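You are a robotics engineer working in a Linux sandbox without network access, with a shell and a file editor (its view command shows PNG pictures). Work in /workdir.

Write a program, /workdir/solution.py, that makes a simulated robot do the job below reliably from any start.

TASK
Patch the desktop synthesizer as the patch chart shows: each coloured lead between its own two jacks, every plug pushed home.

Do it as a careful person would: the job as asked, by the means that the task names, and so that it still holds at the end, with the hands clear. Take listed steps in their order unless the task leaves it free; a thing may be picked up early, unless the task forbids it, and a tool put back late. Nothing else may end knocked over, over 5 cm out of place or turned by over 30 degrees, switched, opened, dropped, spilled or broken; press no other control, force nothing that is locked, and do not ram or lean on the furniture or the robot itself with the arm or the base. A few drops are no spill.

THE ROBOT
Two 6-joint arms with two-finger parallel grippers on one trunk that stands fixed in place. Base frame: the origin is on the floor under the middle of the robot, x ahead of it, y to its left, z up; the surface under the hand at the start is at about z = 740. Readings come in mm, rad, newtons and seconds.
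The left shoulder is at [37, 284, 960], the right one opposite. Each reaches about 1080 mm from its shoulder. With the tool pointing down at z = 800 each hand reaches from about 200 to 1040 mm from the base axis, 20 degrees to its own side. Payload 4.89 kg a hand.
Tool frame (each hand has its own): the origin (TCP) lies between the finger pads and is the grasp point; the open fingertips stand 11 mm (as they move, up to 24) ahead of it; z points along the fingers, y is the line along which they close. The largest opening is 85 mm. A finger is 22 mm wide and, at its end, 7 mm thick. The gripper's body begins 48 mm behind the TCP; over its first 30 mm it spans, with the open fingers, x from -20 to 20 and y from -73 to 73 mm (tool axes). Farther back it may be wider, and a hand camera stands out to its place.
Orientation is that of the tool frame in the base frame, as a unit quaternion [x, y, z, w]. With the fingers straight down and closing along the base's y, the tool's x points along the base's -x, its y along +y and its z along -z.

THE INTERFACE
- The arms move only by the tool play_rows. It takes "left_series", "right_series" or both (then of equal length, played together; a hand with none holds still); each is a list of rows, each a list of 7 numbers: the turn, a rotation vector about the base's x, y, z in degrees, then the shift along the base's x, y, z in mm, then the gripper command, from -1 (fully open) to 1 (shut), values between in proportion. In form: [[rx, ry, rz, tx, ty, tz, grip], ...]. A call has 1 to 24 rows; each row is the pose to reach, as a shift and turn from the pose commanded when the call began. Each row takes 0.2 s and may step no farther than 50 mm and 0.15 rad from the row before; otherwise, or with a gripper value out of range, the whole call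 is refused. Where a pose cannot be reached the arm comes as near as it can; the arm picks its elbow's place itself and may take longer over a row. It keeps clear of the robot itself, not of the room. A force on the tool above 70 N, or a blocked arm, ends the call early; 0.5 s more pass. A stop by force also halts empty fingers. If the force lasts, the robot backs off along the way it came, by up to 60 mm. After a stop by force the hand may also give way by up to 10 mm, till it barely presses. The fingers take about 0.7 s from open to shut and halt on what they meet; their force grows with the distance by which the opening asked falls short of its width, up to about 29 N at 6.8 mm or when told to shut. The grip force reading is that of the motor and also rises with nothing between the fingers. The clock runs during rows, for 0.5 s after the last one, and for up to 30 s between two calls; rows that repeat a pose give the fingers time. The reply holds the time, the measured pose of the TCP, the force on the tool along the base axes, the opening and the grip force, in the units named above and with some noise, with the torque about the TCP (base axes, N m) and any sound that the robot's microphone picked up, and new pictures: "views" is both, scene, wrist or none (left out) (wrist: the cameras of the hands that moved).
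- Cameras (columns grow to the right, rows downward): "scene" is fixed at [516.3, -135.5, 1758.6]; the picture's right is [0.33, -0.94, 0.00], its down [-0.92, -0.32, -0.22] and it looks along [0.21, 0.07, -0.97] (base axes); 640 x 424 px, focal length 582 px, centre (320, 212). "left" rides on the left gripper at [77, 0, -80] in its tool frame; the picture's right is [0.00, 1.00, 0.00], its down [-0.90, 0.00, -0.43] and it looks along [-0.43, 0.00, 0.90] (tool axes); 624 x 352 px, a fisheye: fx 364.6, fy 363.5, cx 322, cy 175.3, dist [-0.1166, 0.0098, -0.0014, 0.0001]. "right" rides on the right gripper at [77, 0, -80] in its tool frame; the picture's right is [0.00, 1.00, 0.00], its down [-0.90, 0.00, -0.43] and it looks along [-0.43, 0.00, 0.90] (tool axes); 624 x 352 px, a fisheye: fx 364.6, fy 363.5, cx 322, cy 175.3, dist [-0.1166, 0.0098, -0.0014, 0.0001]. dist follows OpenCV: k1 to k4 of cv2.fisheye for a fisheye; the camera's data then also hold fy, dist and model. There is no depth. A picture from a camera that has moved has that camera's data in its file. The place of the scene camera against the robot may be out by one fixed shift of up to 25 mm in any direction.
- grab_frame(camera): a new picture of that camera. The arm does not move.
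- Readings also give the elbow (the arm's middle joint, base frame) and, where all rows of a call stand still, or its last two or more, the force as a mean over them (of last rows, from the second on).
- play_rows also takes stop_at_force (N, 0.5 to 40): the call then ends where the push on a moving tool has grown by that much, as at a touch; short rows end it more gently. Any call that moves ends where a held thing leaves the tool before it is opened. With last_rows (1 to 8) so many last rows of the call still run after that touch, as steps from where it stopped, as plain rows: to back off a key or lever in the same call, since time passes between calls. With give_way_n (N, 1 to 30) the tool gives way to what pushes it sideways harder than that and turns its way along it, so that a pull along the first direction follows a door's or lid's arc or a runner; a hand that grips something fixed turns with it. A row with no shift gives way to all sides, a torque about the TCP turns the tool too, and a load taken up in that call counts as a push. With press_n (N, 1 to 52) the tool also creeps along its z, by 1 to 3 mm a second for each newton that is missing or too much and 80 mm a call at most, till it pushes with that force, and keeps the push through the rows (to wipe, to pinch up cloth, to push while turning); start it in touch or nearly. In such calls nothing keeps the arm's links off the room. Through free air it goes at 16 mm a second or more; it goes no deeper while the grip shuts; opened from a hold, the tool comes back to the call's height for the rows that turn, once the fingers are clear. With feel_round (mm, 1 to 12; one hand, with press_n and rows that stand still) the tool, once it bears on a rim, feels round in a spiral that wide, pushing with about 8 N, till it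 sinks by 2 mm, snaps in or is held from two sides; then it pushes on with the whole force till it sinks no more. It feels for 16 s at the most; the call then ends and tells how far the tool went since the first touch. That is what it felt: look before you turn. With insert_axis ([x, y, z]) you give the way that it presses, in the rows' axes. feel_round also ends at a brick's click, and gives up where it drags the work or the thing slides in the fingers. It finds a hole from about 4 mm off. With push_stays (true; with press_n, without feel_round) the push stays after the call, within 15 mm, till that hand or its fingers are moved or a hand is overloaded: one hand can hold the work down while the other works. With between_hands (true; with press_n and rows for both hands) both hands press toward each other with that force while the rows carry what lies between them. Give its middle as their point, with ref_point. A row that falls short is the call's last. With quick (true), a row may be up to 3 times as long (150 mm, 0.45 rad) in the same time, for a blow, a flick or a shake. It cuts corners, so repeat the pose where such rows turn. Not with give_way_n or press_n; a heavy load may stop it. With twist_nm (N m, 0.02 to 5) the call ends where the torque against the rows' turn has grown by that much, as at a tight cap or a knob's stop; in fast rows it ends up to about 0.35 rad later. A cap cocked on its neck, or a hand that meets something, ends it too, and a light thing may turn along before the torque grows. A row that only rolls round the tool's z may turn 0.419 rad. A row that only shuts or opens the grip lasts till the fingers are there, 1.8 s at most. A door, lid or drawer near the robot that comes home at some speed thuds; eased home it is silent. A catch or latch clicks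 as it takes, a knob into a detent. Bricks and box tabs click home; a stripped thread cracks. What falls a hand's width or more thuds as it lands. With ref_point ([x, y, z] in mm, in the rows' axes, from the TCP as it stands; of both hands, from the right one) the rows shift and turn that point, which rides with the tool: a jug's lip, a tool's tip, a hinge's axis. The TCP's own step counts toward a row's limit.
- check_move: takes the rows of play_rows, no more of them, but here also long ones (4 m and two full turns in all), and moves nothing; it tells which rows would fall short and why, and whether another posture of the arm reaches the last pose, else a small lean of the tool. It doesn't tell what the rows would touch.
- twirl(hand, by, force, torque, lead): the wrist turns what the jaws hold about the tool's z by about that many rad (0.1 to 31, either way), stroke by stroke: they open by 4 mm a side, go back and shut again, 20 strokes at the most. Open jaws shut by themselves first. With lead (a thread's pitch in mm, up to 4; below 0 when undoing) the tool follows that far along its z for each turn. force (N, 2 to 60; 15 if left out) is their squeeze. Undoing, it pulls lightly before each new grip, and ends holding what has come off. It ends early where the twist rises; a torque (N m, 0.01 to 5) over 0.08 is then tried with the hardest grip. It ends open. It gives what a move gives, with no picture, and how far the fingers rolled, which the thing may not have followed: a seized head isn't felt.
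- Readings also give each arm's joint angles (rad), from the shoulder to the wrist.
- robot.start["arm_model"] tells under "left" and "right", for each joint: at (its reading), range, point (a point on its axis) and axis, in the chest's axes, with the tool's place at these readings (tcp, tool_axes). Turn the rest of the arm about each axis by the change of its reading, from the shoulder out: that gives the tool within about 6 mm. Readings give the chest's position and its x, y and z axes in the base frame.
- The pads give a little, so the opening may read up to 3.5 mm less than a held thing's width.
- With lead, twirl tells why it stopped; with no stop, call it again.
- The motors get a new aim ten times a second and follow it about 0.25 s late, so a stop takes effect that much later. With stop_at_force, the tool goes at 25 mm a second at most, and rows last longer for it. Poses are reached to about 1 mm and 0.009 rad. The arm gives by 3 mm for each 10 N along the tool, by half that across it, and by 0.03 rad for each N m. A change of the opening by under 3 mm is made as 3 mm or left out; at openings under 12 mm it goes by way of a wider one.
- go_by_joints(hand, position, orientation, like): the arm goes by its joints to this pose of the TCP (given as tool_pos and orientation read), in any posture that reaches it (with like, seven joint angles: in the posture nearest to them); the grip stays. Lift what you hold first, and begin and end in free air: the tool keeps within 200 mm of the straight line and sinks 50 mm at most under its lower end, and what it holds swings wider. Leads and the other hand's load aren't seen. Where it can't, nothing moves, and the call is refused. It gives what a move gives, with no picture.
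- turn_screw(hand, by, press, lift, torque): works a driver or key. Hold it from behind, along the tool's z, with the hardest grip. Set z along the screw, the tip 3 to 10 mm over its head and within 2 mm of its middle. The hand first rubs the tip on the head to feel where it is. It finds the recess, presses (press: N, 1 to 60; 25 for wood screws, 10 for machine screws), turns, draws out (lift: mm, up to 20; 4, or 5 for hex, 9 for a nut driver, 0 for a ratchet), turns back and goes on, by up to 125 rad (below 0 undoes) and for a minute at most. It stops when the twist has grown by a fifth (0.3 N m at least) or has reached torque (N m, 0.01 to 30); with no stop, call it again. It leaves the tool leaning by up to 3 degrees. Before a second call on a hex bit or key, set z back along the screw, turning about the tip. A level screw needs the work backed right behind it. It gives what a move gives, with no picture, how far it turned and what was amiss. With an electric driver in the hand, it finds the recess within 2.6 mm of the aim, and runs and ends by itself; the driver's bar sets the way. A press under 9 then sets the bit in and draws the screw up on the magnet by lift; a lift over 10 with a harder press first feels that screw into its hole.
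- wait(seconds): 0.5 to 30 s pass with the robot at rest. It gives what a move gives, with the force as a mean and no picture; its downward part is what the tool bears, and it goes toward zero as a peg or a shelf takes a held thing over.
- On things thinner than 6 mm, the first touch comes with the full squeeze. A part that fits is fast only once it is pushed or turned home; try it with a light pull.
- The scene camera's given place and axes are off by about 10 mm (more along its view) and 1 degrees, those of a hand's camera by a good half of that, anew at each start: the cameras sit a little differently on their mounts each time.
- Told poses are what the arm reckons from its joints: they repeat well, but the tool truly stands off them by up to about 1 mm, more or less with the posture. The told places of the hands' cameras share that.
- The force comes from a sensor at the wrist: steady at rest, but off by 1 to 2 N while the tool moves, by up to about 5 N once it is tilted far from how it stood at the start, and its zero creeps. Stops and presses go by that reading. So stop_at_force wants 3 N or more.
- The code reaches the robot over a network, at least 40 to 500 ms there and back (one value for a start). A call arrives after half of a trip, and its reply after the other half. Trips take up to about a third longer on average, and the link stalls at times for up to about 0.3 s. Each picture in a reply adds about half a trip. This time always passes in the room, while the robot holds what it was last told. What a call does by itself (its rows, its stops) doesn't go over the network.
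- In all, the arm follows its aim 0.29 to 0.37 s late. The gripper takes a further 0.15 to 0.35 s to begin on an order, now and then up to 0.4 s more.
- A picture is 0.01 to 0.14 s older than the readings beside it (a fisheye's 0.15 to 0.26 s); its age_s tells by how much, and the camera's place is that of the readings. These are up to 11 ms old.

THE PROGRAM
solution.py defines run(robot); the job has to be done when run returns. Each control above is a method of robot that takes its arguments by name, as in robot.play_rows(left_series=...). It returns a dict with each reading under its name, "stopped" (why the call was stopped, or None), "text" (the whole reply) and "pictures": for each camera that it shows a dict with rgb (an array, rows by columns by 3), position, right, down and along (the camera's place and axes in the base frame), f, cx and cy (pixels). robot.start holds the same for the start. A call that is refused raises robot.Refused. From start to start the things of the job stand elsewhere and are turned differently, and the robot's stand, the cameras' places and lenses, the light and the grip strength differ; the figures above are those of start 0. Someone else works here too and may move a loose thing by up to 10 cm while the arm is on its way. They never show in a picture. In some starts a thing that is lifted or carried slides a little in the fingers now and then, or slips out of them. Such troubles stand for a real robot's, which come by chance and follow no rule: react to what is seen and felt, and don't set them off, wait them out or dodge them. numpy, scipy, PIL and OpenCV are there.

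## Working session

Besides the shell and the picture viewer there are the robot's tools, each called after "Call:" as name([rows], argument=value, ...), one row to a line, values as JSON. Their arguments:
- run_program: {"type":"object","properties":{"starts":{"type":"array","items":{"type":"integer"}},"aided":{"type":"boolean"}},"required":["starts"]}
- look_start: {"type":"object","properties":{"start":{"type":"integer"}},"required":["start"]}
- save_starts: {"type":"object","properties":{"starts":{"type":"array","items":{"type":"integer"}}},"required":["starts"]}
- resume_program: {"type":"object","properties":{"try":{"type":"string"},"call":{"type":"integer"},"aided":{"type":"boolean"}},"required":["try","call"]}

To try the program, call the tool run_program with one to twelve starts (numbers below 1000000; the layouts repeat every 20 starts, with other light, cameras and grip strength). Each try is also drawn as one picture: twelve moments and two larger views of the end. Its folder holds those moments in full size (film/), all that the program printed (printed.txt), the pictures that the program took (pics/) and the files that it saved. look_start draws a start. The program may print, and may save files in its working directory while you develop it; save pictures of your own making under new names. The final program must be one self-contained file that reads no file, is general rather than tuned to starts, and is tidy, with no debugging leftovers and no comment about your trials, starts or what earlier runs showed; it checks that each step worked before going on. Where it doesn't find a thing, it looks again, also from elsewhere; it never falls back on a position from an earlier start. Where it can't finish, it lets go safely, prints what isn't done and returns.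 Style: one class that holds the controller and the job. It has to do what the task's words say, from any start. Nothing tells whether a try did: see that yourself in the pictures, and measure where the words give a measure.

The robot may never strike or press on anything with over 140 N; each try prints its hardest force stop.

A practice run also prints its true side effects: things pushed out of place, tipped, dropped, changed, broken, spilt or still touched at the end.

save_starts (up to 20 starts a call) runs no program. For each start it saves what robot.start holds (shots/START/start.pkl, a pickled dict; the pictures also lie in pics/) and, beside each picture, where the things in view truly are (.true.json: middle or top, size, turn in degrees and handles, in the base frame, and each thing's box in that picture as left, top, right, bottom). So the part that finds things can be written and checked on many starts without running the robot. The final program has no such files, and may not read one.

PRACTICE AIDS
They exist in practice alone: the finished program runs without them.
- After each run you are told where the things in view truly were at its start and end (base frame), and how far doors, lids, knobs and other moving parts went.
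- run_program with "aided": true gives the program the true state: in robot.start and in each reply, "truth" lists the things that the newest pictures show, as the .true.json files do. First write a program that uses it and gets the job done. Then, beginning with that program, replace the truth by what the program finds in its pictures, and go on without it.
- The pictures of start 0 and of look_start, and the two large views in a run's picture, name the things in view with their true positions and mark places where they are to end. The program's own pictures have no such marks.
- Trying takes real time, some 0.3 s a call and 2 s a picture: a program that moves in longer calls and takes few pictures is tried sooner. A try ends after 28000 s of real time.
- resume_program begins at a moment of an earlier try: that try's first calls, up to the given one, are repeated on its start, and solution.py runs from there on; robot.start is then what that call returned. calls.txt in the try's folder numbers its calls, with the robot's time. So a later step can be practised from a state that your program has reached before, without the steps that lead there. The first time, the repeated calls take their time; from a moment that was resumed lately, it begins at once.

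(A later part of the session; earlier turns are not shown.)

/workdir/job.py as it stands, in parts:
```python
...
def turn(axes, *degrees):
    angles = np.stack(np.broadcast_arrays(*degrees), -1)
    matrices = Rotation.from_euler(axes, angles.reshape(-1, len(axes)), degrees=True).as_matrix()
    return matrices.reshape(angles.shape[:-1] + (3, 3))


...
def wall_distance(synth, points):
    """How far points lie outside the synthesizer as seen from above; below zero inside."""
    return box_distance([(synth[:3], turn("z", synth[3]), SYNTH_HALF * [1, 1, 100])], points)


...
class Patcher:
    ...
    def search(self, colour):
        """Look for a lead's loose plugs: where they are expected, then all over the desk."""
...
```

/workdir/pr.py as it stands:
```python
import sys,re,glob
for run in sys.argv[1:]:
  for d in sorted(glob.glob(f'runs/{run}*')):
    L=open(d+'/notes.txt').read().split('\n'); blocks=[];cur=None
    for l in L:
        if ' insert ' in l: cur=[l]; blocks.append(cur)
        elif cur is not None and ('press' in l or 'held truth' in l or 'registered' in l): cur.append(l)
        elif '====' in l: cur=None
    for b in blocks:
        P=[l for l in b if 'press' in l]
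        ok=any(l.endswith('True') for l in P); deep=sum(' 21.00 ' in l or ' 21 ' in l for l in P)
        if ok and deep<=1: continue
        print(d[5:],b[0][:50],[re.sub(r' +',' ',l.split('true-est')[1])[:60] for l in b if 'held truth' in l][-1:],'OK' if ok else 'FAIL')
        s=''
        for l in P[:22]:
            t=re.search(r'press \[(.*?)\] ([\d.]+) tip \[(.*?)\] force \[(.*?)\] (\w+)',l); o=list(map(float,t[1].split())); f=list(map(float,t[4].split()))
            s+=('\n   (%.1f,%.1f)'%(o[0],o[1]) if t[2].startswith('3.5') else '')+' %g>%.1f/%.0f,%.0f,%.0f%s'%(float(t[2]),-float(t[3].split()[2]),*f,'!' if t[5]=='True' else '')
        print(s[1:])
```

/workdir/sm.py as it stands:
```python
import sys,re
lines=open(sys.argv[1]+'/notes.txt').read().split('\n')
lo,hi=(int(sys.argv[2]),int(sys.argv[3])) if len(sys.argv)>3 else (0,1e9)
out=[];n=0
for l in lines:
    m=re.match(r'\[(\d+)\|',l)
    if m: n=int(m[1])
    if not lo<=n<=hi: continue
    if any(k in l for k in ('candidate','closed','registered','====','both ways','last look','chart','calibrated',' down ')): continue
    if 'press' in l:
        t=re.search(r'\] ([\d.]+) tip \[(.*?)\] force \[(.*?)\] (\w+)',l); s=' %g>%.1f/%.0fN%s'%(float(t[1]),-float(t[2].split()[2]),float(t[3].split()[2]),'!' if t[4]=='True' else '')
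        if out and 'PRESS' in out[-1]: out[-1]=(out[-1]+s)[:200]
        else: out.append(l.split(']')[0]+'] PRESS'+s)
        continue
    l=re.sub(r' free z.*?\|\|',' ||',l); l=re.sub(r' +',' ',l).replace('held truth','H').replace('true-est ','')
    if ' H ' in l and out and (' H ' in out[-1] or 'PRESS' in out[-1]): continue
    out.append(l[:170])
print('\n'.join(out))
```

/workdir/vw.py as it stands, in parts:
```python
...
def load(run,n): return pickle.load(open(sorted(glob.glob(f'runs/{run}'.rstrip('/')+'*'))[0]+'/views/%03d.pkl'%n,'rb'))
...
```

View /workdir/start0/pics/000_scene.png

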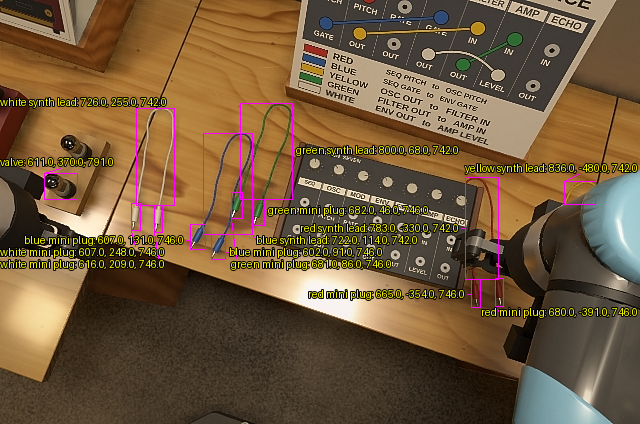

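```bash
cd /workdir && python3 pr.py 016 | cut -c1-260; python3 sm.py runs/016_start8 | cut -c1-200 | head -20; grep -h "calibrated\|relocated" runs/016_start8/notes.txt | cut -c1-200
```

```text
016_start15 [194|583|v64] insert blue (0, 1) yaw -3.00 [' [ 1.26 -0.06 -0.68] tilt 1 yaw 109.00 est tilt 0.1 open 11.'] OK
   (0.3,-0.2) 3.5>1.5/-1,-0,6 7.5>5.3/-1,-0,6 7.5>5.4/0,-1,6 7.5>5.5/0,0,6 11>8.2/0,1,6 21>10.6/-2,2,20 21>11.0/-1,1,21 21>11.7/1,0,18 24>15.7/-1,-1,17!
016_start15 [341|976|v105] insert white (5, 1) yaw -3.00 [' [ 2.94 -0.27 -0.71] tilt 2 yaw 105.00 est tilt 0.1 open 11.'] OK
   (0.8,-0.3) 3.5>0.5/-2,1,5 7.5>0.6/-2,2,11
   (2.8,-0.3) 3.5>0.9/-1,1,4 7.5>1.1/-2,2,10
   (-1.2,-0.3) 3.5>1.0/-1,1,4 7.5>5.5/-2,1,6 7.5>5.5/-2,0,5 7.5>5.5/1,-2,4 11>8.6/-1,0,5 21>11.0/-2,3,16 21>15.1/0,-0,10!
016_start17 [60|201|v25] insert red (1, 0) yaw -6.89 [' [-1.12 -0.23 -0.14] tilt 10 yaw 79.00 est tilt 0.1 open 11.'] FAIL
   (0.2,0.1) 3.5>-0.4/-0,-1,7 7.5>-0.3/1,-1,13
   (2.2,0.1) 3.5>-0.2/-0,-1,5 7.5>-0.0/-0,-2,12
   (-1.8,0.1) 3.5>0.2/-1,-1,5 7.5>0.5/0,-2,12
   (4.2,0.1) 3.5>0.2/-1,-1,4 7.5>0.8/1,-2,11
   (-3.8,0.1) 3.5>0.9/-0,-1,4 7.5>1.3/1,-1,10
   (1.2,1.8) 3.5>1.2/-0,-1,3 7.5>1.6/0,-2,10
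   (1.2,-1.6) 3.5>1.4/-0,-0,2 7.5>1.9/1,-1,10
   (-0.8,1.8) 3.5>2.0/0,-0,2 7.5>2.4/1,-1,9
   (-0.8,-1.6) 3.5>2.3/0,-0,2 7.5>2.7/1,-1,9
   (6.2,0.1) 3.5>2.6/-0,-0,1 7.5>3.2/1,-1,8 11>4.0/3,-1,13
   (-5.8,0.1) 3.5>3.2/-0,-0,0
016_start17 [271|754|v63] insert blue (3, 0) yaw -36.89 [' [ 0.11 0.33 -0.83] tilt 1 yaw 55.00 est tilt 0.1 open 11.50'] FAIL
   (0.4,-0.4) 3.5>0.2/-1,1,5 7.5>0.3/-2,-0,12
   (2.4,-0.4) 3.5>0.3/-1,0,5 7.5>0.4/-1,0,11
   (-1.6,-0.4) 3.5>0.2/-1,0,5 7.5>0.3/-0,0,12
   (4.4,-0.4) 3.5>0.6/-1,0,5 7.5>0.7/-1,0,11
   (-3.6,-0.4) 3.5>0.8/-0,0,5 7.5>1.1/-0,-0,12
   (1.4,1.3) 3.5>0.8/-1,-0,4 7.5>0.9/-0,-0,10
   (1.4,-2.1) 3.5>1.2/-1,0,3 7.5>1.1/0,-0,10
   (-0.6,1.3) 3.5>1.1/0,-0,3 7.5>1.1/1,-1,10
   (-0.6,-2.1) 3.5>1.3/-1,0,4 7.5>1.8/0,0,10
   (6.4,-0.4) 3.5>2.7/0,0,2 7.5>4.0/-0,1,8 11>4.7/1,2,13
   (-5.6,-0.4) 3.5>1.7/-0,0,4
016_start2 [455|1406|v137] insert white (3, 1) yaw 10.50 [' [2.98 0.58 0.48] tilt 2 yaw 104.00 est tilt 0.2 open 11.50'] FAIL
   (0.6,0.1) 3.5>0.6/-1,1,7 7.5>0.7/-2,3,16
   (2.6,0.1) 3.5>0.9/-1,1,7 7.5>0.9/-2,1,15
   (-1.4,0.1) 3.5>1.4/-1,1,6 7.5>7.2/-1,1,5 7.5>7.2/0,0,2 11>7.6/-1,1,8 21>8.2/-4,4,31
   (4.6,0.1) 3.5>0.7/-0,1,6 7.5>0.9/-1,2,13
   (-3.4,0.1) 3.5>2.9/3,0,3 7.5>5.3/3,0,5 7.5>7.1/1,1,3 7.5>7.1/1,1,2 11>8.1/-2,-1,6 11>8.3/-0,1,8 21>8.7/-1,4,28
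   (1.6,1.8) 3.5>0.7/-1,1,7 7.5>0.7/-2,2,15
   (1.6,-1.6) 3.5>0.7/-0,1,6 7.5>0.8/-1,3,15
016_start3 [37|138|v21] insert red (1, 0) yaw 4.36 [' [-0.26 -0.78 -1.76] tilt 1 yaw 97.00 est tilt 0.3 open 11.6'] FAIL
   (-0.0,0.9) 3.5>-0.8/-1,-2,7 7.5>-0.8/-1,-2,15
   (2.0,0.9) 3.5>-0.8/-1,-1,6 7.5>-0.7/-1,-2,14
   (-2.0,0.9) 3.5>-0.9/-1,-1,6 7.5>-0.9/-1,-1,14
   (4.0,0.9) 3.5>-0.6/-1,-0,6 7.5>-0.5/-1,-1,14
   (-4.0,0.9) 3.5>-0.5/-0,-1,6 7.5>-0.3/-1,-1,14
   (1.0,2.6) 3.5>-0.5/-2,-1,6 7.5>-0.4/-1,-1,14
   (1.0,-0.8) 3.5>-0.5/-1,-0,5 7.5>-0.3/-0,-1,14
   (-1.0,2.6) 3.5>-0.3/-1,-0,6 7.5>-0.3/-1,-1,13
   (-1.0,-0.8) 3.5>-0.2/-1,-0,6 7.5>-0.0/-1,-1,13
   (6.0,0.9) 3.5>-0.3/-1,-0,6 7.5>-0.1/-0,-1,13
   (-6.0,0.9) 3.5>0.1/-1,-0,6 7.5>0.3/0,-1,13
016_start3 [222|642|v52] insert green (5, 0) yaw 4.36 [' [ 0.6 -0.52 -0.91] tilt 3 yaw 81.00 est tilt 0.2 open 11.60'] FAIL
   (0.3,0.7) 3.5>1.8/-0,1,4 7.5>1.9/-1,2,10
   (2.3,0.7) 3.5>1.0/-0,1,4 7.5>1.1/-1,1,10
   (-1.7,0.7) 3.5>2.3/0,1,3 7.5>5.3/0,2,5 7.5>5.3/0,2,5 7.5>5.3/0,-1,4 11>8.3/-1,-0,5 21>10.4/-0,0,19 24>12.1/-0,-0,21
   (4.3,0.7) 3.5>2.4/0,1,2 7.5>2.7/-1,2,9
   (-3.7,0.7) 3.5>2.6/0,1,2 7.5>6.0/-1,1,4 7.5>6.0/-1,1,4 7.5>6.1/1,-0,5 11>6.5/-0,1,9 11>6.5/0,-1,8 11>6.5/-0,1,8 21>9.6/0,1,20 24>12.1/1,1,22
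016_start3 [372|1031|v81] insert green (4, 1) yaw 4.36 [' [-0.71 -0.56 -1.35] tilt 2 yaw 129.00 est tilt 0.2 open 11.'] OK
   (0.1,0.3) 3.5>-0.8/-1,-1,10
   (2.1,0.3) 3.5>-0.9/-1,0,8 7.5>-0.6/-0,-1,16
   (-1.9,0.3) 3.5>-0.5/-0,-1,8 7.5>-0.2/0,-1,16
   (4.1,0.3) 3.5>0.6/1,-2,6 7.5>4.0/0,-3,8 7.5>4.1/-0,-1,9 11>6.4/-3,-1,11 11>6.3/-1,-1,11 11>6.4/1,1,11 21>11.0/-2,-1,22 21>15.9/-1,0,14!
016_start3 [486|1387|v107] insert blue (3, 0) yaw -25.64 [' [ 3.29 -2.86 -8.83] tilt 5 yaw 62.00 est tilt 0.3 open 11.6'] FAIL
   (-0.7,-0.4) 3.5>-8.0/1,2,15
   (1.3,-0.4) 3.5>-7.8/1,1,13
   (-2.7,-0.4) 3.5>-7.9/0,2,14
   (3.3,-0.4) 3.5>-7.0/1,1,12
   (-4.7,-0.4) 3.5>-7.1/-1,1,14
   (0.3,1.3) 3.5>-6.7/0,0,12
   (0.3,-2.1) 3.5>-6.3/1,1,12
   (-1.7,1.3) 3.5>-1.6/-1,-1,3 7.5>0.1/-1,-2,6 7.5>0.5/1,-0,6 11>0.7/-2,-2,11
   (-1.7,-2.1) 3.5>1.2/-1,1,-0 7.5>1.2/-2,2,5 7.5>1.3/-0,0,5 11>1.7/-1,-0,11
   (5.3,-0.4) 3.5>-0.0/-8,-2,-0 7.5>0.1/-7,-3,7 7.5>0.2/-3,1,6 7.5>0.1/-2,-1,5 11>0.1/0,-0,12
   (-6.7,-0.4) 3.5>1.3/-0,-1,-3 7.5>2.1/-1,-1,3
016_start7 [168|525|v55] insert green (4, 1) yaw -6.01 [' [ 2.12 0.98 -0.88] tilt 1 yaw 62.00 est tilt 0.1 open 11.60'] OK
   (0.2,0.3) 3.5>0.4/-2,-1,5 7.5>4.2/-0,-0,5 11>7.1/-0,1,5 21>9.3/-2,1,19 21>9.5/-1,2,19 21>9.8/-0,-0,19 24>14.4/-1,-1,15!
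016_start7 [197|603|v64] insert blue (3, 0) yaw -36.01 [' [ 0.76 0.91 -0.48] tilt 1 yaw 54.00 est tilt 0.2 open 11.60'] OK
   (-0.4,0.5) 3.5>3.0/-0,-0,-0 7.5>4.7/-1,-0,4 11>8.4/-1,0,4 11>8.4/-1,0,4 21>10.8/-3,-0,15 21>10.8/0,-0,14 24>14.9/-0,-1,13!
016_start7 [343|1034|v100] insert white (5, 1) yaw -6.01 [' [ 3.77 0.23 -0.13] tilt 1 yaw 61.00 est tilt 0.2 open 11.60'] OK
   (0.1,0.1) 3.5>0.3/-1,1,4 7.5>0.4/-1,2,10
   (2.1,0.1) 3.5>0.5/-0,1,4 7.5>0.6/-1,2,10
   (-1.9,0.1) 3.5>0.8/-0,2,4 7.5>0.8/-1,3,10
   (4.1,0.1) 3.5>0.6/-1,1,4 7.5>0.7/-1,2,10
   (-3.9,0.1) 3.5>2.6/0,2,1 7.5>4.7/1,2,4 7.5>4.7/1,2,4 7.5>4.8/2,-2,4 11>8.2/-2,1,5 11>8.1/1,-1,4 11>8.1/0,1,5 21>10.3/-4,2,17 21>14.5/1,-1,10!
[2|6|v1] relocated [ 821.08 -106.28 790. 8.9 ] [ 817.4 -100.41 790. 8.06]
[10|34|v8] TROUBLE survey the jacks aren't to be seen
[12|43|v9] relocated [ 821.08 -106.28 790. 8.9 ] [818.09 -94.03 790. 8.44]
[19|68|v15] TROUBLE survey the jacks aren't to be seen

[2|6|v1] relocated [ 821.08 -106.28  790.      8.9 ] [ 817.4  -100.41  790.      8.06]
[5|17|v4] calibrated left [ 2.05  3.03 -7.32 -0.44  0.45 -0.31] [817.68 -93.83 790.98   8.54] True
[12|43|v9] relocated [ 821.08 -106.28  790.      8.9 ] [818.09 -94.03 790.     8.44]
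[15|54|v12] calibrated left [ 1.9   2.61 -7.24 -0.51  0.51 -0.3 ] [817.57 -93.81 790.87   8.55] True
```

```bash
cd /workdir && python3 sm.py runs/016_start3 | cut -c1-180 | grep -v "route 0" | head -70; cat vw.py | head -40
```

```text
[2|6|v1] relocated [704.66 -79.43 790. 3.82] [679.52 -76.85 790. 4.36]
[18|64|v15] surveyed {'red': [array([ 679., -298., 746.]), array([ 692., -336., 746.])], 'blue': [array([583., 188., 746.]), array([593., 226., 746.])], 'yellow': [array(
[24|92|v20] examined red mid [ 692.1 -335.2 745.9] head 199 el 0.0 sc 0.90 [0.88 0.89] || red along -1.8 side -1.6 z -0.1 tilt 90
[24|92|v20] grasp right slant 39 depth 5 side_z 0.00 cost -7.1
[29|105|v21] place [ 674.51 -188.58 795.79] 180 bare 1.00 beyond -60.98
[37|138|v21] insert red (1, 0) yaw 4.36
[40|154|v21] H red [-0.26 -0.78 -1.76] tilt 1 yaw 97.00 est tilt 0.3 open 11.60
[42|158|v22] PRESS 3.5>-0.8/7N 7.5>-0.8/15N 3.5>-0.8/6N 7.5>-0.7/14N 3.5>-0.9/6N 7.5>-0.9/14N 3.5>-0.6/6N 7.5>-0.5/14N 3.5>-0.5/6N 7.5>-0.3/14N 3.5>-0.5/6N 7.5>-0.4/14N 3.5>-0.5/5N
[101|249|v22] TROUBLE advance the red plug didn't go into its jack
[101|249|v22] place [ 688.2 -368.05 745.9 ] 180 bare 1.00 beyond 0.00
[117|307|v28] examined red mid [ 676.4 -358. 745.9] head 141 el 0.0 sc 0.89 [0.86 0.88] || red along 0.1 side -1.5 z -0.1 tilt 90
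[117|307|v28] grasp right slant 50 depth 5 side_z 0.00 cost -7.8
[122|318|v29] draw 220 44
[124|327|v29] PLAY a move fell short (stopped in row 12 (right hand): the force on the tool changed by as much as was asked; the commanded pose now lies on the row's line
[124|327|v29] TROUBLE advance a move fell short (stopped in row 12 (right hand): the force on the tool changed by as much as was asked; the commanded pose now lies on the
[124|327|v29] place [ 674.38 -384.15 745.9 ] 150 bare 1.00 beyond 0.00
[139|373|v35] examined red mid [ 668.8 -391.4 745.9] head 162 el 0.0 sc 0.89 [0.87 0.88] || red along -0.4 side -1.5 z -0.1 tilt 90
[139|373|v35] grasp right slant 50 depth 5 side_z 0.00 cost -7.8
[144|385|v36] draw 220 44
[146|396|v36] place [ 674.51 -188.58 795.79] 150 bare 1.00 beyond -60.98
[154|431|v36] insert red (1, 0) yaw 4.36
[157|448|v36] H red [-0.03 -1.01 0.25] tilt 1 yaw 163.00 est tilt 0.4 open 11.60
[159|452|v37] PRESS 3.5>3.1/4N 7.5>4.7/7N 7.5>6.6/4N 7.5>6.9/3N 11>8.0/7N 21>14.3/14N!
[174|495|v42] examined red mid [ 625.1 -149.9 795.8] head 299 el 0.0 sc 0.89 [0.88 0.87] || red along -2.0 side 1.2 z -0.2 tilt 90
[174|495|v42] grasp right slant 50 depth 5 side_z 0.00 cost -7.1
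[180|510|v43] insert red (0, 0) yaw 4.36
[186|526|v43] H red [ 0.34 -1.13 -1.62] tilt 0 yaw 103.00 est tilt 0.2 open 11.20
[188|530|v44] PRESS 3.5>-0.3/8N 7.5>6.1/4N 7.5>6.1/4N 7.5>6.1/3N 11>7.0/8N 11>7.0/7N 21>12.8/14N!
[207|585|v51] examined green mid [719.4 128.6 745.9] head 205 el 0.0 sc 0.74 [0.76 0.7 ] || gre along -0.0 side -0.8 z -0.1 tilt 90
[207|585|v51] grasp left slant 45 depth 5 side_z 0.00 cost -7.4
[213|600|v52] place [666.53 -83.88 795.79] 0 bare 1.00 beyond -165.95
[222|642|v52] insert green (5, 0) yaw 4.36
[225|656|v52] H gre [ 0.6 -0.52 -0.91] tilt 3 yaw 81.00 est tilt 0.2 open 11.60
[227|660|v53] PRESS 3.5>1.8/4N 7.5>1.9/10N 3.5>1.0/4N 7.5>1.1/10N 3.5>2.3/3N 7.5>5.3/5N 7.5>5.3/5N 7.5>5.3/4N 11>8.3/5N 21>10.4/19N 24>12.1/21N 3.5>2.4/2N 7.5>2.7/9N 3.5>2.6/2N 7.5
[268|727|v53] TROUBLE advance the green plug didn't go into its jack
[281|776|v63] examined green mid [672.3 -53.6 798.8] head 90 el 2.8 sc 0.80 [0.75 0.83] || gre along -0.6 side -0.3 z 1.9 tilt 93
[281|776|v63] grasp left slant 10 depth 8 side_z 0.00 cost 10.5
[287|790|v64] place [681.48 -82.74 795.79] 60 bare 1.00 beyond 0.00
[303|849|v71] examined green mid [682.6 -82.8 796.8] head 63 el -1.7 sc 0.79 [0.78 0.77] || gre along 0.6 side 0.9 z 0.8 tilt 89
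[303|849|v71] grasp right slant 50 depth 6.5 side_z 0.00 cost -8.1
[308|862|v72] draw 220 44
[310|874|v72] place [666.53 -83.88 795.79] 180 bare 1.00 beyond -165.95
[320|915|v72] insert green (5, 0) yaw 4.36
[323|927|v72] H gre [-0.28 -0.67 0.1 ] tilt 1 yaw -86.00 est tilt 0.3 open 11.60
[325|931|v73] PRESS 3.5>0.6/6N 7.5>0.6/13N 3.5>0.6/6N 7.5>0.5/14N 3.5>0.5/5N 7.5>0.5/13N 3.5>0.6/5N 7.5>0.6/13N 3.5>0.7/5N 7.5>0.7/13N 3.5>0.6/6N 7.5>0.6/13N 3.5>3.0/2N 7.5>7.4/4N 
[366|1017|v80] examined green mid [ 697. -108.5 795.8] head 71 el 0.0 sc 0.77 [0.76 0.75] || gre along -0.7 side 0.1 z -0.2 tilt 90
[366|1017|v80] grasp right slant 39 depth 5 side_z 0.00 cost -7.0
[372|1031|v81] insert green (4, 1) yaw 4.36
[378|1048|v81] H gre [-0.71 -0.56 -1.35] tilt 2 yaw 129.00 est tilt 0.2 open 11.60
[380|1052|v82] PRESS 3.5>-0.8/10N 3.5>-0.9/8N 7.5>-0.6/16N 3.5>-0.5/8N 7.5>-0.2/16N 3.5>0.6/6N 7.5>4.0/8N 7.5>4.1/9N 11>6.4/11N 11>6.3/11N 11>6.4/11N 21>11.0/22N 21>15.9/14N!
[416|1141|v93] examined blue mid [ 584.2 -114. 769. ] head 116 el -39.9 sc 0.82 [0.8 0.82] || blu along -0.6 side -0.1 z 2.7 tilt 48
[416|1141|v93] grasp right slant 50 depth 6.5 side_z 0.73 cost -2.3
[422|1155|v94] draw 220 44
[424|1166|v94] place [484.77 -67.66 745.9 ] 120 bare 0.98 beyond -64.56
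[432|1205|v94] insert blue (3, 0) yaw -25.64
[435|1220|v94] H blu [ 0.86 -0.25 -0.46] tilt 2 yaw -151.00 est tilt 0.4 open 11.60
[437|1224|v95] PRESS 3.5>0.7/6N 7.5>6.9/7N 7.5>7.1/2N 7.5>7.2/2N 11>8.3/6N 21>14.5/15N!
[463|1305|v107] grasp right slant 50 depth 8 side_z 0.00 cost -9.0
[469|1326|v107] place [ 638.77 -311.65 745.9 ] 150 bare 0.99 beyond -19.94
[470|1328|v107] PLAY a move fell short (stopped in row 1 (right hand): the held thing left the tool; the commanded pose is now the measured one)
[470|1328|v107] caught [ 1.15 -1.82 2.13] [-1.9 -0.5 2.1]
[472|1332|v107] PLAY a move fell short (stopped in row 6 (right hand): the force on the tool changed by as much as was asked; the commanded pose now lies on the row's lin
[472|1332|v107] caught [ 8.75 -12.82 41.43] [-4.7 -0.3 1. ]
[474|1338|v107] PLAY a move fell short (stopped in row 9 (right hand): the force on the tool changed by as much as was asked; the commanded pose now lies on the row's lin
[474|1338|v107] caught [ 9.55 -49.12 51.23] [-3.7 -0.1 0.2]
[476|1344|v107] PLAY a move fell short (stopped in row 6 (right hand): the force on the tool changed by as much as was asked; the commanded pose now lies on the row's lin
[476|1344|v107] caught [ 0.15 0.48 42.53] [-1.5 -0.5 2.3]
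[486|1387|v107] insert blue (3, 0) yaw -25.64
[490|1410|v107] H blu [ 3.29 -2.86 -8.83] tilt 5 yaw 62.00 est tilt 0.3 open 11.60
[492|1414|v108] PRESS 3.5>-8.0/15N 3.5>-7.8/13N 3.5>-7.9/14N 3.5>-7.0/12N 3.5>-7.1/14N 3.5>-6.7/12N 3.5>-6.3/12N 3.5>-1.6/3N 7.5>0.1/6N 7.5>0.5/6N 11>0.7/11N 3.5>1.2/-0N 7.5>1.2/5N
from job import *
import pickle,sys,glob
def load(run,n): return pickle.load(open(sorted(glob.glob(f'runs/{run}'.rstrip('/')+'*'))[0]+'/views/%03d.pkl'%n,'rb'))
def outline(im,v,sh,pin,k,o,col=(0,255,255)):
    side=unit(np.cross(pin,sh-v.pos))
    pts=[(14,0),(14,1.75),(0,1.75),(0,5.9),(-24,5.9),(-24,3.6),(-34,2.4)]; pts=pts+[(s,-t) for s,t in pts[::-1]]
    P=(project(v,np.array([sh+s*pin+t*side for s,t in pts]))-o+0.5)*k-0.5
    cv2.polylines(im,[P.round().astype(np.int32)],True,col,1,cv2.LINE_AA)
def crop(v,centre,w,h,k,gamma=1):
    c=project(v,centre).round().astype(int); o=c-[w//2,h//2]
    im=cv2.getRectSubPix(v.rgb[...,::-1].copy(),(w,h),(o[0]+(w-1)/2,o[1]+(h-1)/2))
    im=(255*(im/255.)**gamma).astype(np.uint8)
    return cv2.resize(im,None,fx=k,fy=k,interpolation=cv2.INTER_CUBIC),o
def grid(ims,cols,out='tmp/a.png'):
    ims=list(ims)
    while len(ims)%cols: ims.append(ims[0]*0)
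    cv2.imwrite(out,np.vstack([np.hstack(ims[i:i+cols]) for i in range(0,len(ims),cols)]))
def held(v):
    tcp,ax=v.tool; return tcp+ax@v.hold.shoulder, ax@v.hold.pin
```

```bash
cd /workdir && cat tmp/v.py && python3 tmp/v.py 016_start2 101 102 103 104 105 106 107 108 && sed -n 340,362p runs/016_start2/calls.txt | cut -c1-200
```

```text
import sys; sys.path.insert(0,'.')
from vw import *
run=sys.argv[1]; ims=[]
for n in map(int,sys.argv[2:]):
    v=load(run,n); im=v.rgb[...,::-1].copy()
    for p in project(v,jack_points(v.synth)):
        if np.all(abs(p)<2000): cv2.circle(im,tuple(p.round().astype(int)),2,(255,0,255),-1)
    cv2.putText(im,str(n),(5,20),0,0.7,(0,255,255),2); ims.append(im)
grid(ims,2)
340 1023.2 s play_rows
341 1027.5 s play_rows
342 1032.7 s play_rows
343 1036.8 s play_rows
344 1038.6 s play_rows
345 1040.4 s play_rows
346 1046.7 s play_rows
347 1049.0 s play_rows
348 1050.5 s play_rows
349 1051.7 s play_rows
350 1054.7 s play_rows
351 1056.7 s play_rows
352 1058.6 s play_rows
353 1060.0 s play_rows
354 1061.1 s play_rows
355 1062.3 s play_rows
356 1065.2 s play_rows
357 1067.0 s play_rows
358 1075.8 s play_rows
359 1076.9 s play_rows
360 1079.8 s play_rows
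361 1084.8 s play_rows
362 1088.2 s play_rows
```

View /workdir/tmp/a.png

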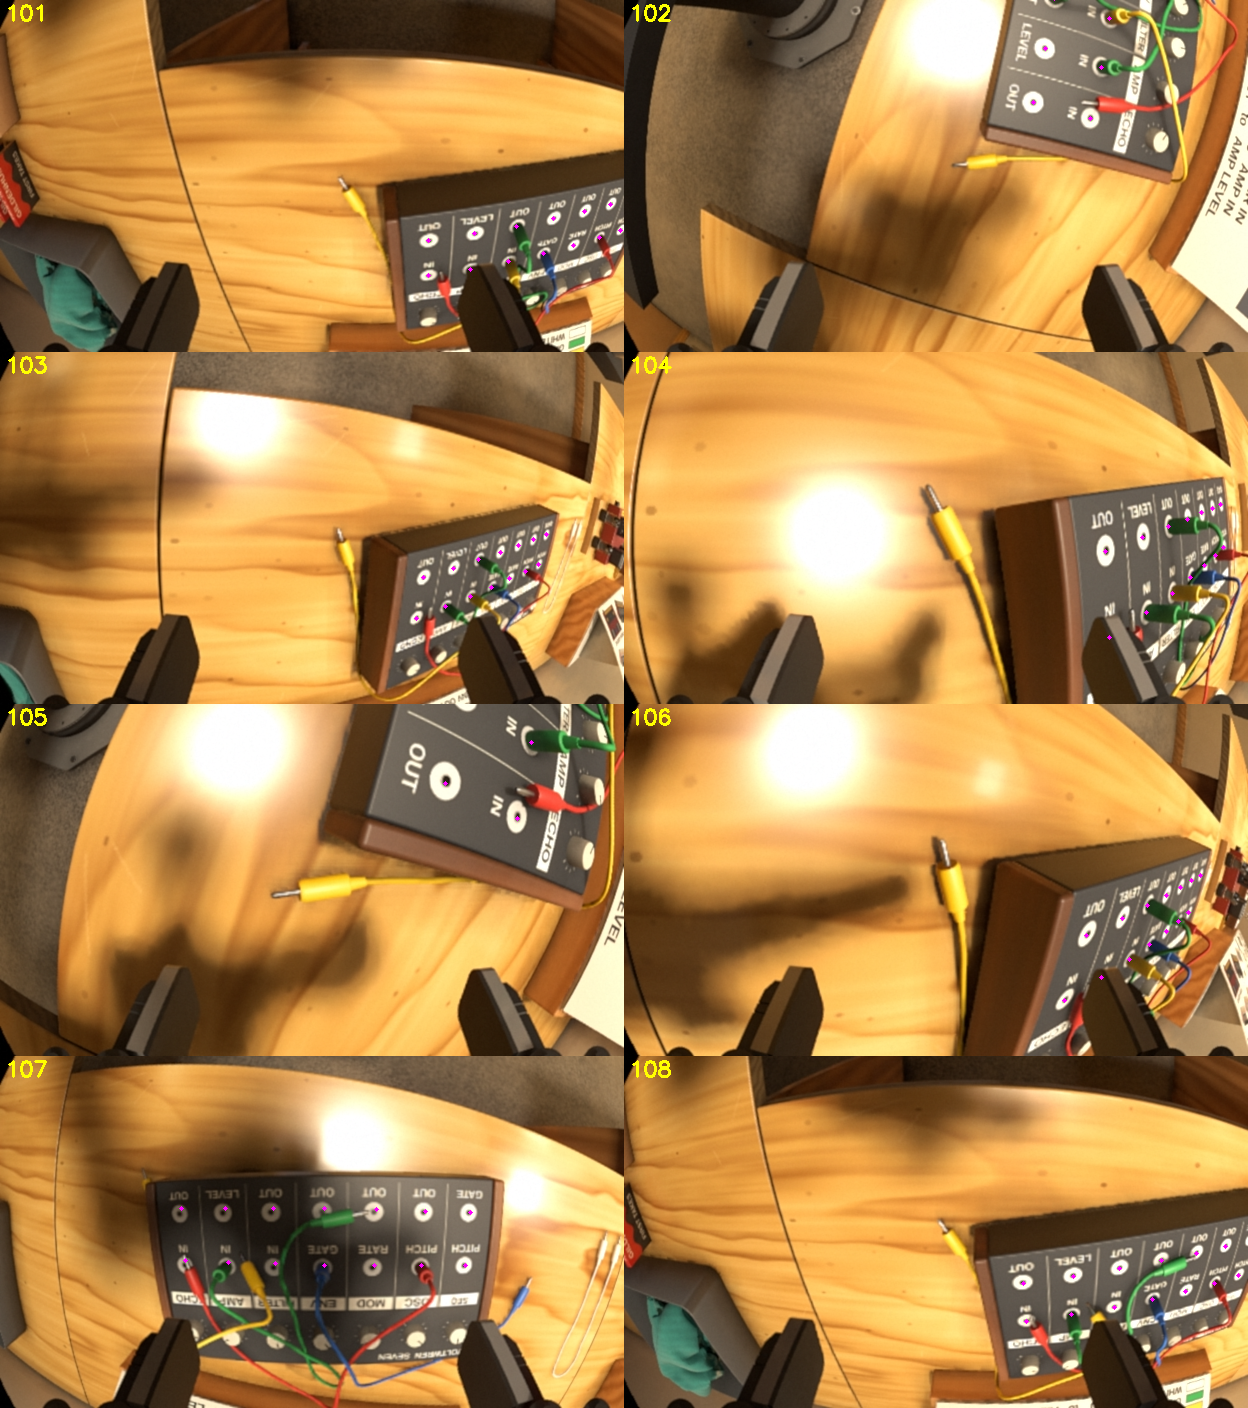

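```bash
cd /workdir && cat > t19.py <<'E'
from job import *
import re,glob,sys,pickle
np.set_printoptions(precision=0,suppress=True)
for d in sorted(glob.glob('runs/%s*'%sys.argv[1])):
    L=open(d+'/notes.txt').read().split('\n'); st=sorted(glob.glob(d+'/state_*.pkl'))
    if not st: continue
    S=pickle.load(open(st[-1],'rb'))['synth']; loc=lambda p:((p-S[:3])@turn('z',S[3]))[:2]
    place=None; ins=None; out=[]
    for l in L:
        m=re.search(r'\] place \[(.*?)\] (\d+) bare.*beyond (\S+)',l)
        if m: place=(np.array(m[1].split(),float),int(m[2]),float(m[3])); ins=None
        m=re.search(r'insert (\w+) \((\d), (\d)\)',l)
        if m: ins=m.groups()
        if 'TROUBLE' in l: place=ins=None
        m=re.search(r'examined (\w+) mid \[(.*?)\] head (\d+) el (\S+)',l)
        if m and ins and ins[0]==m[1]:
            p=np.array(m[2].split(),float)
            out.append('%s%s%s %s -> %s z%.0f h%s wall %.0f'%(ins[0][0],ins[1],ins[2],'%s h%d b%.0f'%(loc(place[0]),place[1],place[2]) if place else 'left',loc(p),p[2],m[3],wall_distance(S,p))); place=ins=None
        m=re.search(r'grasp (\w+) slant (\S+)',l)
        if m and out and ' g' not in out[-1][10:]: out[-1]+=' g'+m[1][0]+m[2]
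        if '==== advance' in l and ins and ins[0] not in l: place=ins=None
    print(d[5:],S); print('   '+'\n   '.join(out))
E
python3 t19.py 016
```

```text
016_start0 [ 735. -156.  790.    4.]
   r10 [ -45. -105.] h180 b-58 -> [-53. -77.] z797 h232 wall -37 gr50
   g50 [-135.   90.] h60 b-37 -> [-99.  61.] z750 h99 wall 9 gr50
   g50 [-150. -150.] h90 b-97 -> [-12. -84.] z803 h0 wall -78 gr50
   g50 [ -75. -270.] h180 b-54 -> [ -83. -214.] z747 h199 wall 52 gr10
   b30 [ -90. -240.] h180 b-76 -> [-64. 171.] z775 h165 wall 9 gl50
   y40 left -> [ -40. -283.] z749 h249 wall 121 gr50
   w31 left -> [ -8. 197.] z760 h126 wall 35 gl50
016_start15 [ 738. -146.  790.   -3.]
   r10 [ -30. -105.] h210 b-60 -> [-26. -96.] z796 h223 wall -64 gr45
   g50 [-195.   45.] h240 b-26 -> [-177.   31.] z750 h216 wall 87 gl50
   b30 left -> [-176.  220.] z750 h131 wall 104 gl50
   y40 left -> [-132. -120.] z756 h229 wall 42 gr39
   w31 [-45. 360.] h150 b0 -> [-64. 278.] z751 h111 wall 116 gl50
016_start17 [712. -52. 790.  -7.]
   r10 [-30. -75.] h150 b-90 -> [ -1. -59.] z798 h232 wall -89 gr50
   g50 [-165.   75.] h270 b-29 -> [-147.  134.] z750 h214 wall 57 gl39
   b30 [-60. 345.] h180 b0 -> [-43. 287.] z750 h82 wall 125 gl50
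   y40 left -> [ -25. -207.] z758 h245 wall 45 gr50
   w31 left -> [-160.  240.] z749 h110 wall 104 gl39
016_start2 [629.  56. 789.  10.]
   r10 [ -15. -105.] h150 b-61 -> [  -1. -108.] z796 h196 wall -54 gr10
   g50 [-15.   0.] h180 b-166 -> [ -4. -10.] z795 h140 wall -86 gr39
   b30 [ -0. 225.] h210 b-25 -> [ 29. 219.] z746 h130 wall 57 gl10
   y40 [-105. -210.] h150 b-58 -> [ -80. -187.] z746 h208 wall 25 gr60
016_start3 [681. -83. 790.   4.]
   r10 [ -15. -105.] h150 b-61 -> [-61. -63.] z796 h299 wall -29 gr50
   g50 [-15.  -0.] h180 b-166 -> [ 14. -27.] z796 h71 wall -76 gr39
016_start5 [ 795. -148.  789.    3.]
   r10 [ -30. -105.] h240 b-60 -> [ -17. -172.] z762 h216 wall 10 gr50
   g50 [-150.   75.] h300 b-39 -> [-144.  172.] z756 h183 wall 55 gl50
   b30 [-45. 255.] h210 b0 -> [-81. 267.] z749 h126 wall 105 gl50
   y40 [-120. -240.] h180 b-24 -> [-101. -228.] z747 h184 wall 67 gr39
   w31 left -> [-82. 287.] z750 h110 wall 125 gl50
016_start7 [777. -88. 790.  -6.]
   r10 [ -15. -105.] h150 b-61 -> [  -4. -126.] z795 h199 wall -36 gr10
   g50 [-198.   34.] h90 b-19 -> [-157.    5.] z750 h110 wall 67 gl39
   b30 left -> [-129.  201.] z746 h134 wall 55 gl39
   y40 left -> [-108. -274.] z749 h217 wall 114 gr39
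   w31 left -> [-136.  212.] z750 h126 wall 68 gl50
```

```bash
cd /workdir && python3 sm.py runs/016_start0 90 290 | cut -c1-170 | grep -v "route 0\|PRESS\| H "; echo; python3 sm.py runs/016_start5 290 420 | cut -c1-200 | grep -v "route 0\|PRESS\| H "; grep -n "candidate\|both ways" runs/016_start0/notes.txt | grep green | cut -c1-150 | sed -n 8,40p
```

```text
[91|285|v35] place [594.74 -75.22 745.9 ] 60 bare 0.97 beyond -36.92
[100|324|v35] insert green (5, 0) yaw 3.73
[118|380|v41] examined green mid [ 632.3 -101.6 749.5] head 99 el -14.4 sc 0.90 [0.88 0.89] || gre along -2.0 side -0.7 z 1.0 tilt 75
[118|380|v41] grasp right slant 50 depth 8 side_z 0.00 cost -9.0
[124|398|v41] place [ 595.39 -315.68 745.9 ] 90 bare 1.00 beyond -97.03
[132|435|v41] insert green (5, 0) yaw 3.73
[167|543|v58] examined green mid [ 728.9 -241.3 802.7] head 0 el -87.9 sc 0.76 [0.72 0.76] || gre along -0.7 side -0.0 z 0.7 tilt 1
[167|543|v58] TROUBLE advance the green plug isn't where it was seen
[183|601|v71] grasp right slant 50 depth 8 side_z 0.00 cost -9.0
[189|617|v71] place [ 678.03 -430.55 745.9 ] 180 bare 1.00 beyond -53.62
[197|652|v71] insert green (5, 0) yaw 3.73
[215|705|v77] examined green mid [ 666.4 -375.3 747.2] head 199 el -5.7 sc 0.89 [0.9 0.86] || gre along -1.1 side 1.4 z -0.0 tilt 84
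[215|705|v77] grasp right slant 10 depth 8 side_z 0.00 cost 12.9
[220|718|v78] place [ 661.11 -401.59 745.9 ] 180 bare 1.00 beyond -75.59
[233|754|v85] examined blue mid [610.3 129.7 745.9] head 174 el 0.0 sc 0.79 [0.75 0.8 ] || blu along -1.4 side 1.0 z -0.1 tilt 90
[233|754|v85] grasp left slant 50 depth 5 side_z 0.00 cost -7.8
[238|765|v86] insert blue (3, 0) yaw 3.73
[262|845|v92] examined blue mid [660.7 10.2 775.3] head 165 el -32.0 sc 0.88 [0.84 0.89] || blu along -1.3 side 0.3 z 2.2 tilt 56
[262|845|v92] grasp left slant 50 depth 5 side_z -0.81 cost -2.4
[268|858|v93] insert blue (0, 1) yaw 3.73

[291|816|v90] examined yellow mid [ 704.5 -380.7 746.9] head 184 el 8.5 sc 0.84 [0.88 0.77] || yel along -1.7 side -0.0 z -0.8 tilt 99
[291|816|v90] grasp right slant 39 depth 5 side_z 0.00 cost -4.7
[296|826|v91] insert yellow (1, 1) yaw 2.50
[322|908|v98] examined white mid [791.8 221.9 747.3] head 186 el 1.1 sc 0.89 [0.89 0.86] || whi along -1.7 side 0.5 z 1.3 tilt 90
[322|908|v98] grasp left slant 10 depth 6.5 side_z 0.00 cost 11.0
[327|918|v99] place [719.55 208.85 745.9 ] 210 bare 1.00 beyond 0.00
[338|952|v105] examined white mid [740.3 272.7 745.9] head 189 el 0.0 sc 0.88 [0.85 0.86] || whi along -2.4 side 0.0 z -0.1 tilt 90
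[340|958|v107] examined white mid [739.5 272.3 748. ] head 189 el 1.9 sc 0.84 [0.8 0.86] || whi along -1.4 side 0.3 z 2.0 tilt 90
[340|958|v107] TROUBLE advance no white plug can be grasped
[349|993|v115] examined white mid [715.9 214.6 757.5] head 175 el 25.4 sc 0.71 [0.6 0.82] || whi along 8.5 side -5.8 z 12.4 tilt 90
[349|993|v115] grasp left slant 10 depth 8 side_z 0.00 cost 10.9
[354|1006|v116] place [704.56 208.2 745.9 ] 180 bare 1.00 beyond 0.00
[355|1007|v116] PLAY a move fell short (stopped in row 2 (left hand): the held thing left the tool; the commanded pose is now the measured one)
[355|1007|v116] TROUBLE advance a move fell short (stopped in row 2 (left hand): the held thing left the tool; the commanded pose is now the measured one)
[364|1037|v123] examined white mid [727.2 214. 747.4] head 179 el 1.7 sc 0.86 [0.85 0.84] || whi along -2.1 side -0.1 z 1.4 tilt 90
[364|1037|v123] grasp left slant 39 depth 6.5 side_z 0.00 cost -3.8
[369|1047|v124] insert white (3, 1) yaw 2.50
[389|1111|v130] examined white mid [700.6 134.6 749.8] head 110 el -10.8 sc 0.87 [0.87 0.85] || whi along -1.0 side 0.2 z 2.4 tilt 78
[389|1111|v130] grasp left slant 50 depth 8 side_z 0.00 cost -9.0
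[395|1125|v131] insert white (5, 1) yaw 2.50
101:[116|370|v39]   candidate green mid [ 644.2 -199.   780.5] head 271 el 29.0 sc 0.50 [0.56 0.45 0.47] || gre along -45.3 side -72.7 z -18.5 tilt 0
102:[116|370|v39]   candidate green mid [ 640.7 -159.9  764.5] head 99 el -13.2 sc 0.48 [0.53 0.37 0.51] || gre along -62.8 side 0.5 z 16.0 tilt 75
103:[116|370|v39]   candidate green mid [ 640.5 -158.6  764.2] head 100 el -12.6 sc 0.48 [0.54 0.37 0.51] || gre along -61.3 side 0.9 z 15.7 tilt 75
124:[152|487|v45]   candidate green mid [ 730.9 -268.6  810.3] head 25 el 8.3 sc 0.55 [0.51 0.54 0.53] || gre along -6.1 side -26.7 z 10.6 tilt 1
125:[152|487|v45]   candidate green mid [ 705.7 -279.9  804.4] head 25 el 14.8 sc 0.52 [0.48 0.51 0.54] || gre along -32.6 side -26.0 z 4.9 tilt 1
126:[152|487|v45]   candidate green mid [ 665.4 -299.   796.3] head 205 el 0.0 sc 0.49 [0.52 0.48 0.44] free z 798.6 el 8.1 sc 0.48 || gre along 83.6 
127:[152|487|v45]   candidate green mid [ 652.6 -309.4  791. ] head 218 el -5.9 sc 0.49 [0.49 0.45 0.49] || gre along 104.5 side 7.7 z -9.3 tilt 1
128:[152|487|v45]   candidate green mid [ 692.2 -286.3  800.4] head 202 el -12.4 sc 0.48 [0.47 0.46 0.49] || gre along 51.4 side 28.8 z -0.0 tilt 1
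129:[152|487|v45]   candidate green mid [ 706.3 -268.9  828.6] head 12 el -20.0 sc 0.46 [0.38 0.45 0.46] || gre along -33.4 side -22.3 z 27.9 tilt 1
130:[155|498|v48]   candidate green mid [ 735.3 -233.7  794. ] head 221 el 30.6 sc 0.62 [0.74 0.64 0.51] || gre along -9.4 side 0.1 z -5.0 tilt 1
131:[155|498|v48]   candidate green mid [ 730.4 -239.3  809.9] head 217 el 29.6 sc 0.57 [0.43 0.63 0.5 ] || gre along 4.8 side 0.8 z 10.9 tilt 1
132:[155|498|v48]   candidate green mid [ 715.6 -277.9  822.1] head 50 el -59.5 sc 0.55 [0.44 0.45 0.59] || gre along -35.8 side -7.7 z 20.4 tilt 1
133:[155|498|v48]   candidate green mid [ 712.1 -276.2  801.9] head 29 el -1.7 sc 0.49 [0.54 0.46 0.44] || gre along -29.4 side -24.1 z 1.8 tilt 1
134:[155|498|v48]   candidate green mid [ 699.  -282.9  801.5] head 24 el 10.3 sc 0.48 [0.5  0.43 0.47] || gre along -40.9 side -27.1 z 1.9 tilt 1
135:[155|498|v48]   candidate green mid [ 666.2 -300.2  796.3] head 212 el 0.0 sc 0.46 [0.47 0.43 0.45] free z 797.1 el -0.4 sc 0.46 || gre along 86.4
136:[158|509|v51]   candidate green mid [ 667.4 -295.3  798.9] head 45 el 24.8 sc 0.51 [0.49 0.48 0.52] || gre along -72.8 side 2.9 z -0.2 tilt 1
137:[158|509|v51]   candidate green mid [ 710.6 -247.   844.3] head 18 el 5.2 sc 0.47 [0.46 0.39 0.54] || gre along -12.6 side -1.3 z 44.5 tilt 1
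138:[158|509|v51]   candidate green mid [ 728.1 -274.5  806.5] head 283 el -54.1 sc 0.48 [0.47 0.38 0.51] || gre along 16.5 side -4.4 z 4.9 tilt 1
139:[158|509|v51]   candidate green mid [ 707.2 -299.   781.9] head 158 el 34.8 sc 0.54 [0.58 0.51 0.  ] || gre along -10.8 side 51.3 z -16.9 tilt 1
140:[158|509|v51]   candidate green mid [ 728.  -247.2  835.5] head 351 el -41.3 sc 0.45 [0.54 0.39 0.41] || gre along -20.6 side -5.3 z 34.2 tilt 1
141:[158|509|v51]   candidate green mid [ 726.2 -324.8  744.7] head 167 el 27.0 sc 0.51 [0.57 0.51 0.  ] || gre along -39.2 side 73.8 z -54.3 tilt 1
148:[173|564|v62]   candidate green mid [ 693.1 -286.3  800.6] head 203 el -15.5 sc 0.47 [0.47 0.46 0.45] || gre along 50.1 side 28.2 z 0.1 tilt 1
149:[173|564|v62]   candidate green mid [ 722.8 -254.   837.4] head 33 el 4.2 sc 0.47 [0.42 0.42 0.52] || gre along -7.2 side -8.9 z 37.5 tilt 1
150:[173|564|v62]   candidate green mid [ 668.2 -298.   796.3] head 204 el 0.0 sc 0.46 [0.48 0.48 0.4 ] free z 797.8 el -2.4 sc 0.47 || gre along 80.3
151:[173|564|v62]   candidate green mid [ 713.2 -276.4  806.3] head 28 el 15.9 sc 0.45 [0.43 0.45 0.45] || gre along -25.1 side -24.5 z 6.9 tilt 1
152:[173|564|v62]   candidate green mid [ 724.9 -268.6  812.5] head 36 el 22.0 sc 0.44 [0.44 0.42 0.43] || gre along -11.1 side -19.8 z 13.2 tilt 1
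153:[173|564|v62]   candidate green mid [ 733.6 -241.9  806.6] head 166 el 43.9 sc 0.49 [0.72 0.38 0.46] || gre along 2.4 side 0.3 z 8.0 tilt 1
154:[176|575|v65]   candidate green mid [ 669.2 -296.4  797.2] head 38 el 19.5 sc 0.50 [0.49 0.47 0.51] || gre along -75.4 side -7.1 z -2.2 tilt 1
155:[176|575|v65]   candidate green mid [ 665.5 -296.5  798.6] head 46 el 25.2 sc 0.50 [0.49 0.47 0.52] || gre along -74.6 side 5.7 z -0.5 tilt 1
156:[176|575|v65]   candidate green mid [ 729.5 -274.7  805.6] head 298 el -53.9 sc 0.50 [0.46 0.51 0.47] || gre along 15.9 side -8.9 z 4.0 tilt 1
157:[176|575|v65]   candidate green mid [ 728.1 -316.8  754.1] head 146 el 41.3 sc 0.58 [0.66 0.5  0.  ] || gre along -60.6 side 47.8 z -44.6 tilt 1
158:[176|575|v65]   candidate green mid [ 724.1 -323.7  746.5] head 168 el 26.3 sc 0.51 [0.56 0.52 0.  ] || gre along -34.5 side 74.0 z -52.6 tilt 1
159:[176|575|v65]   candidate green mid [ 733.8 -242.6  802.2] head 155 el 19.2 sc 0.48 [0.71 0.43 0.37] || gre along -3.2 side -0.1 z 2.8 tilt 1
```

```bash
cd /workdir && python3 tmp/v.py 016_start0 40 41 43 44 45 50
```

```text
(no output)
```

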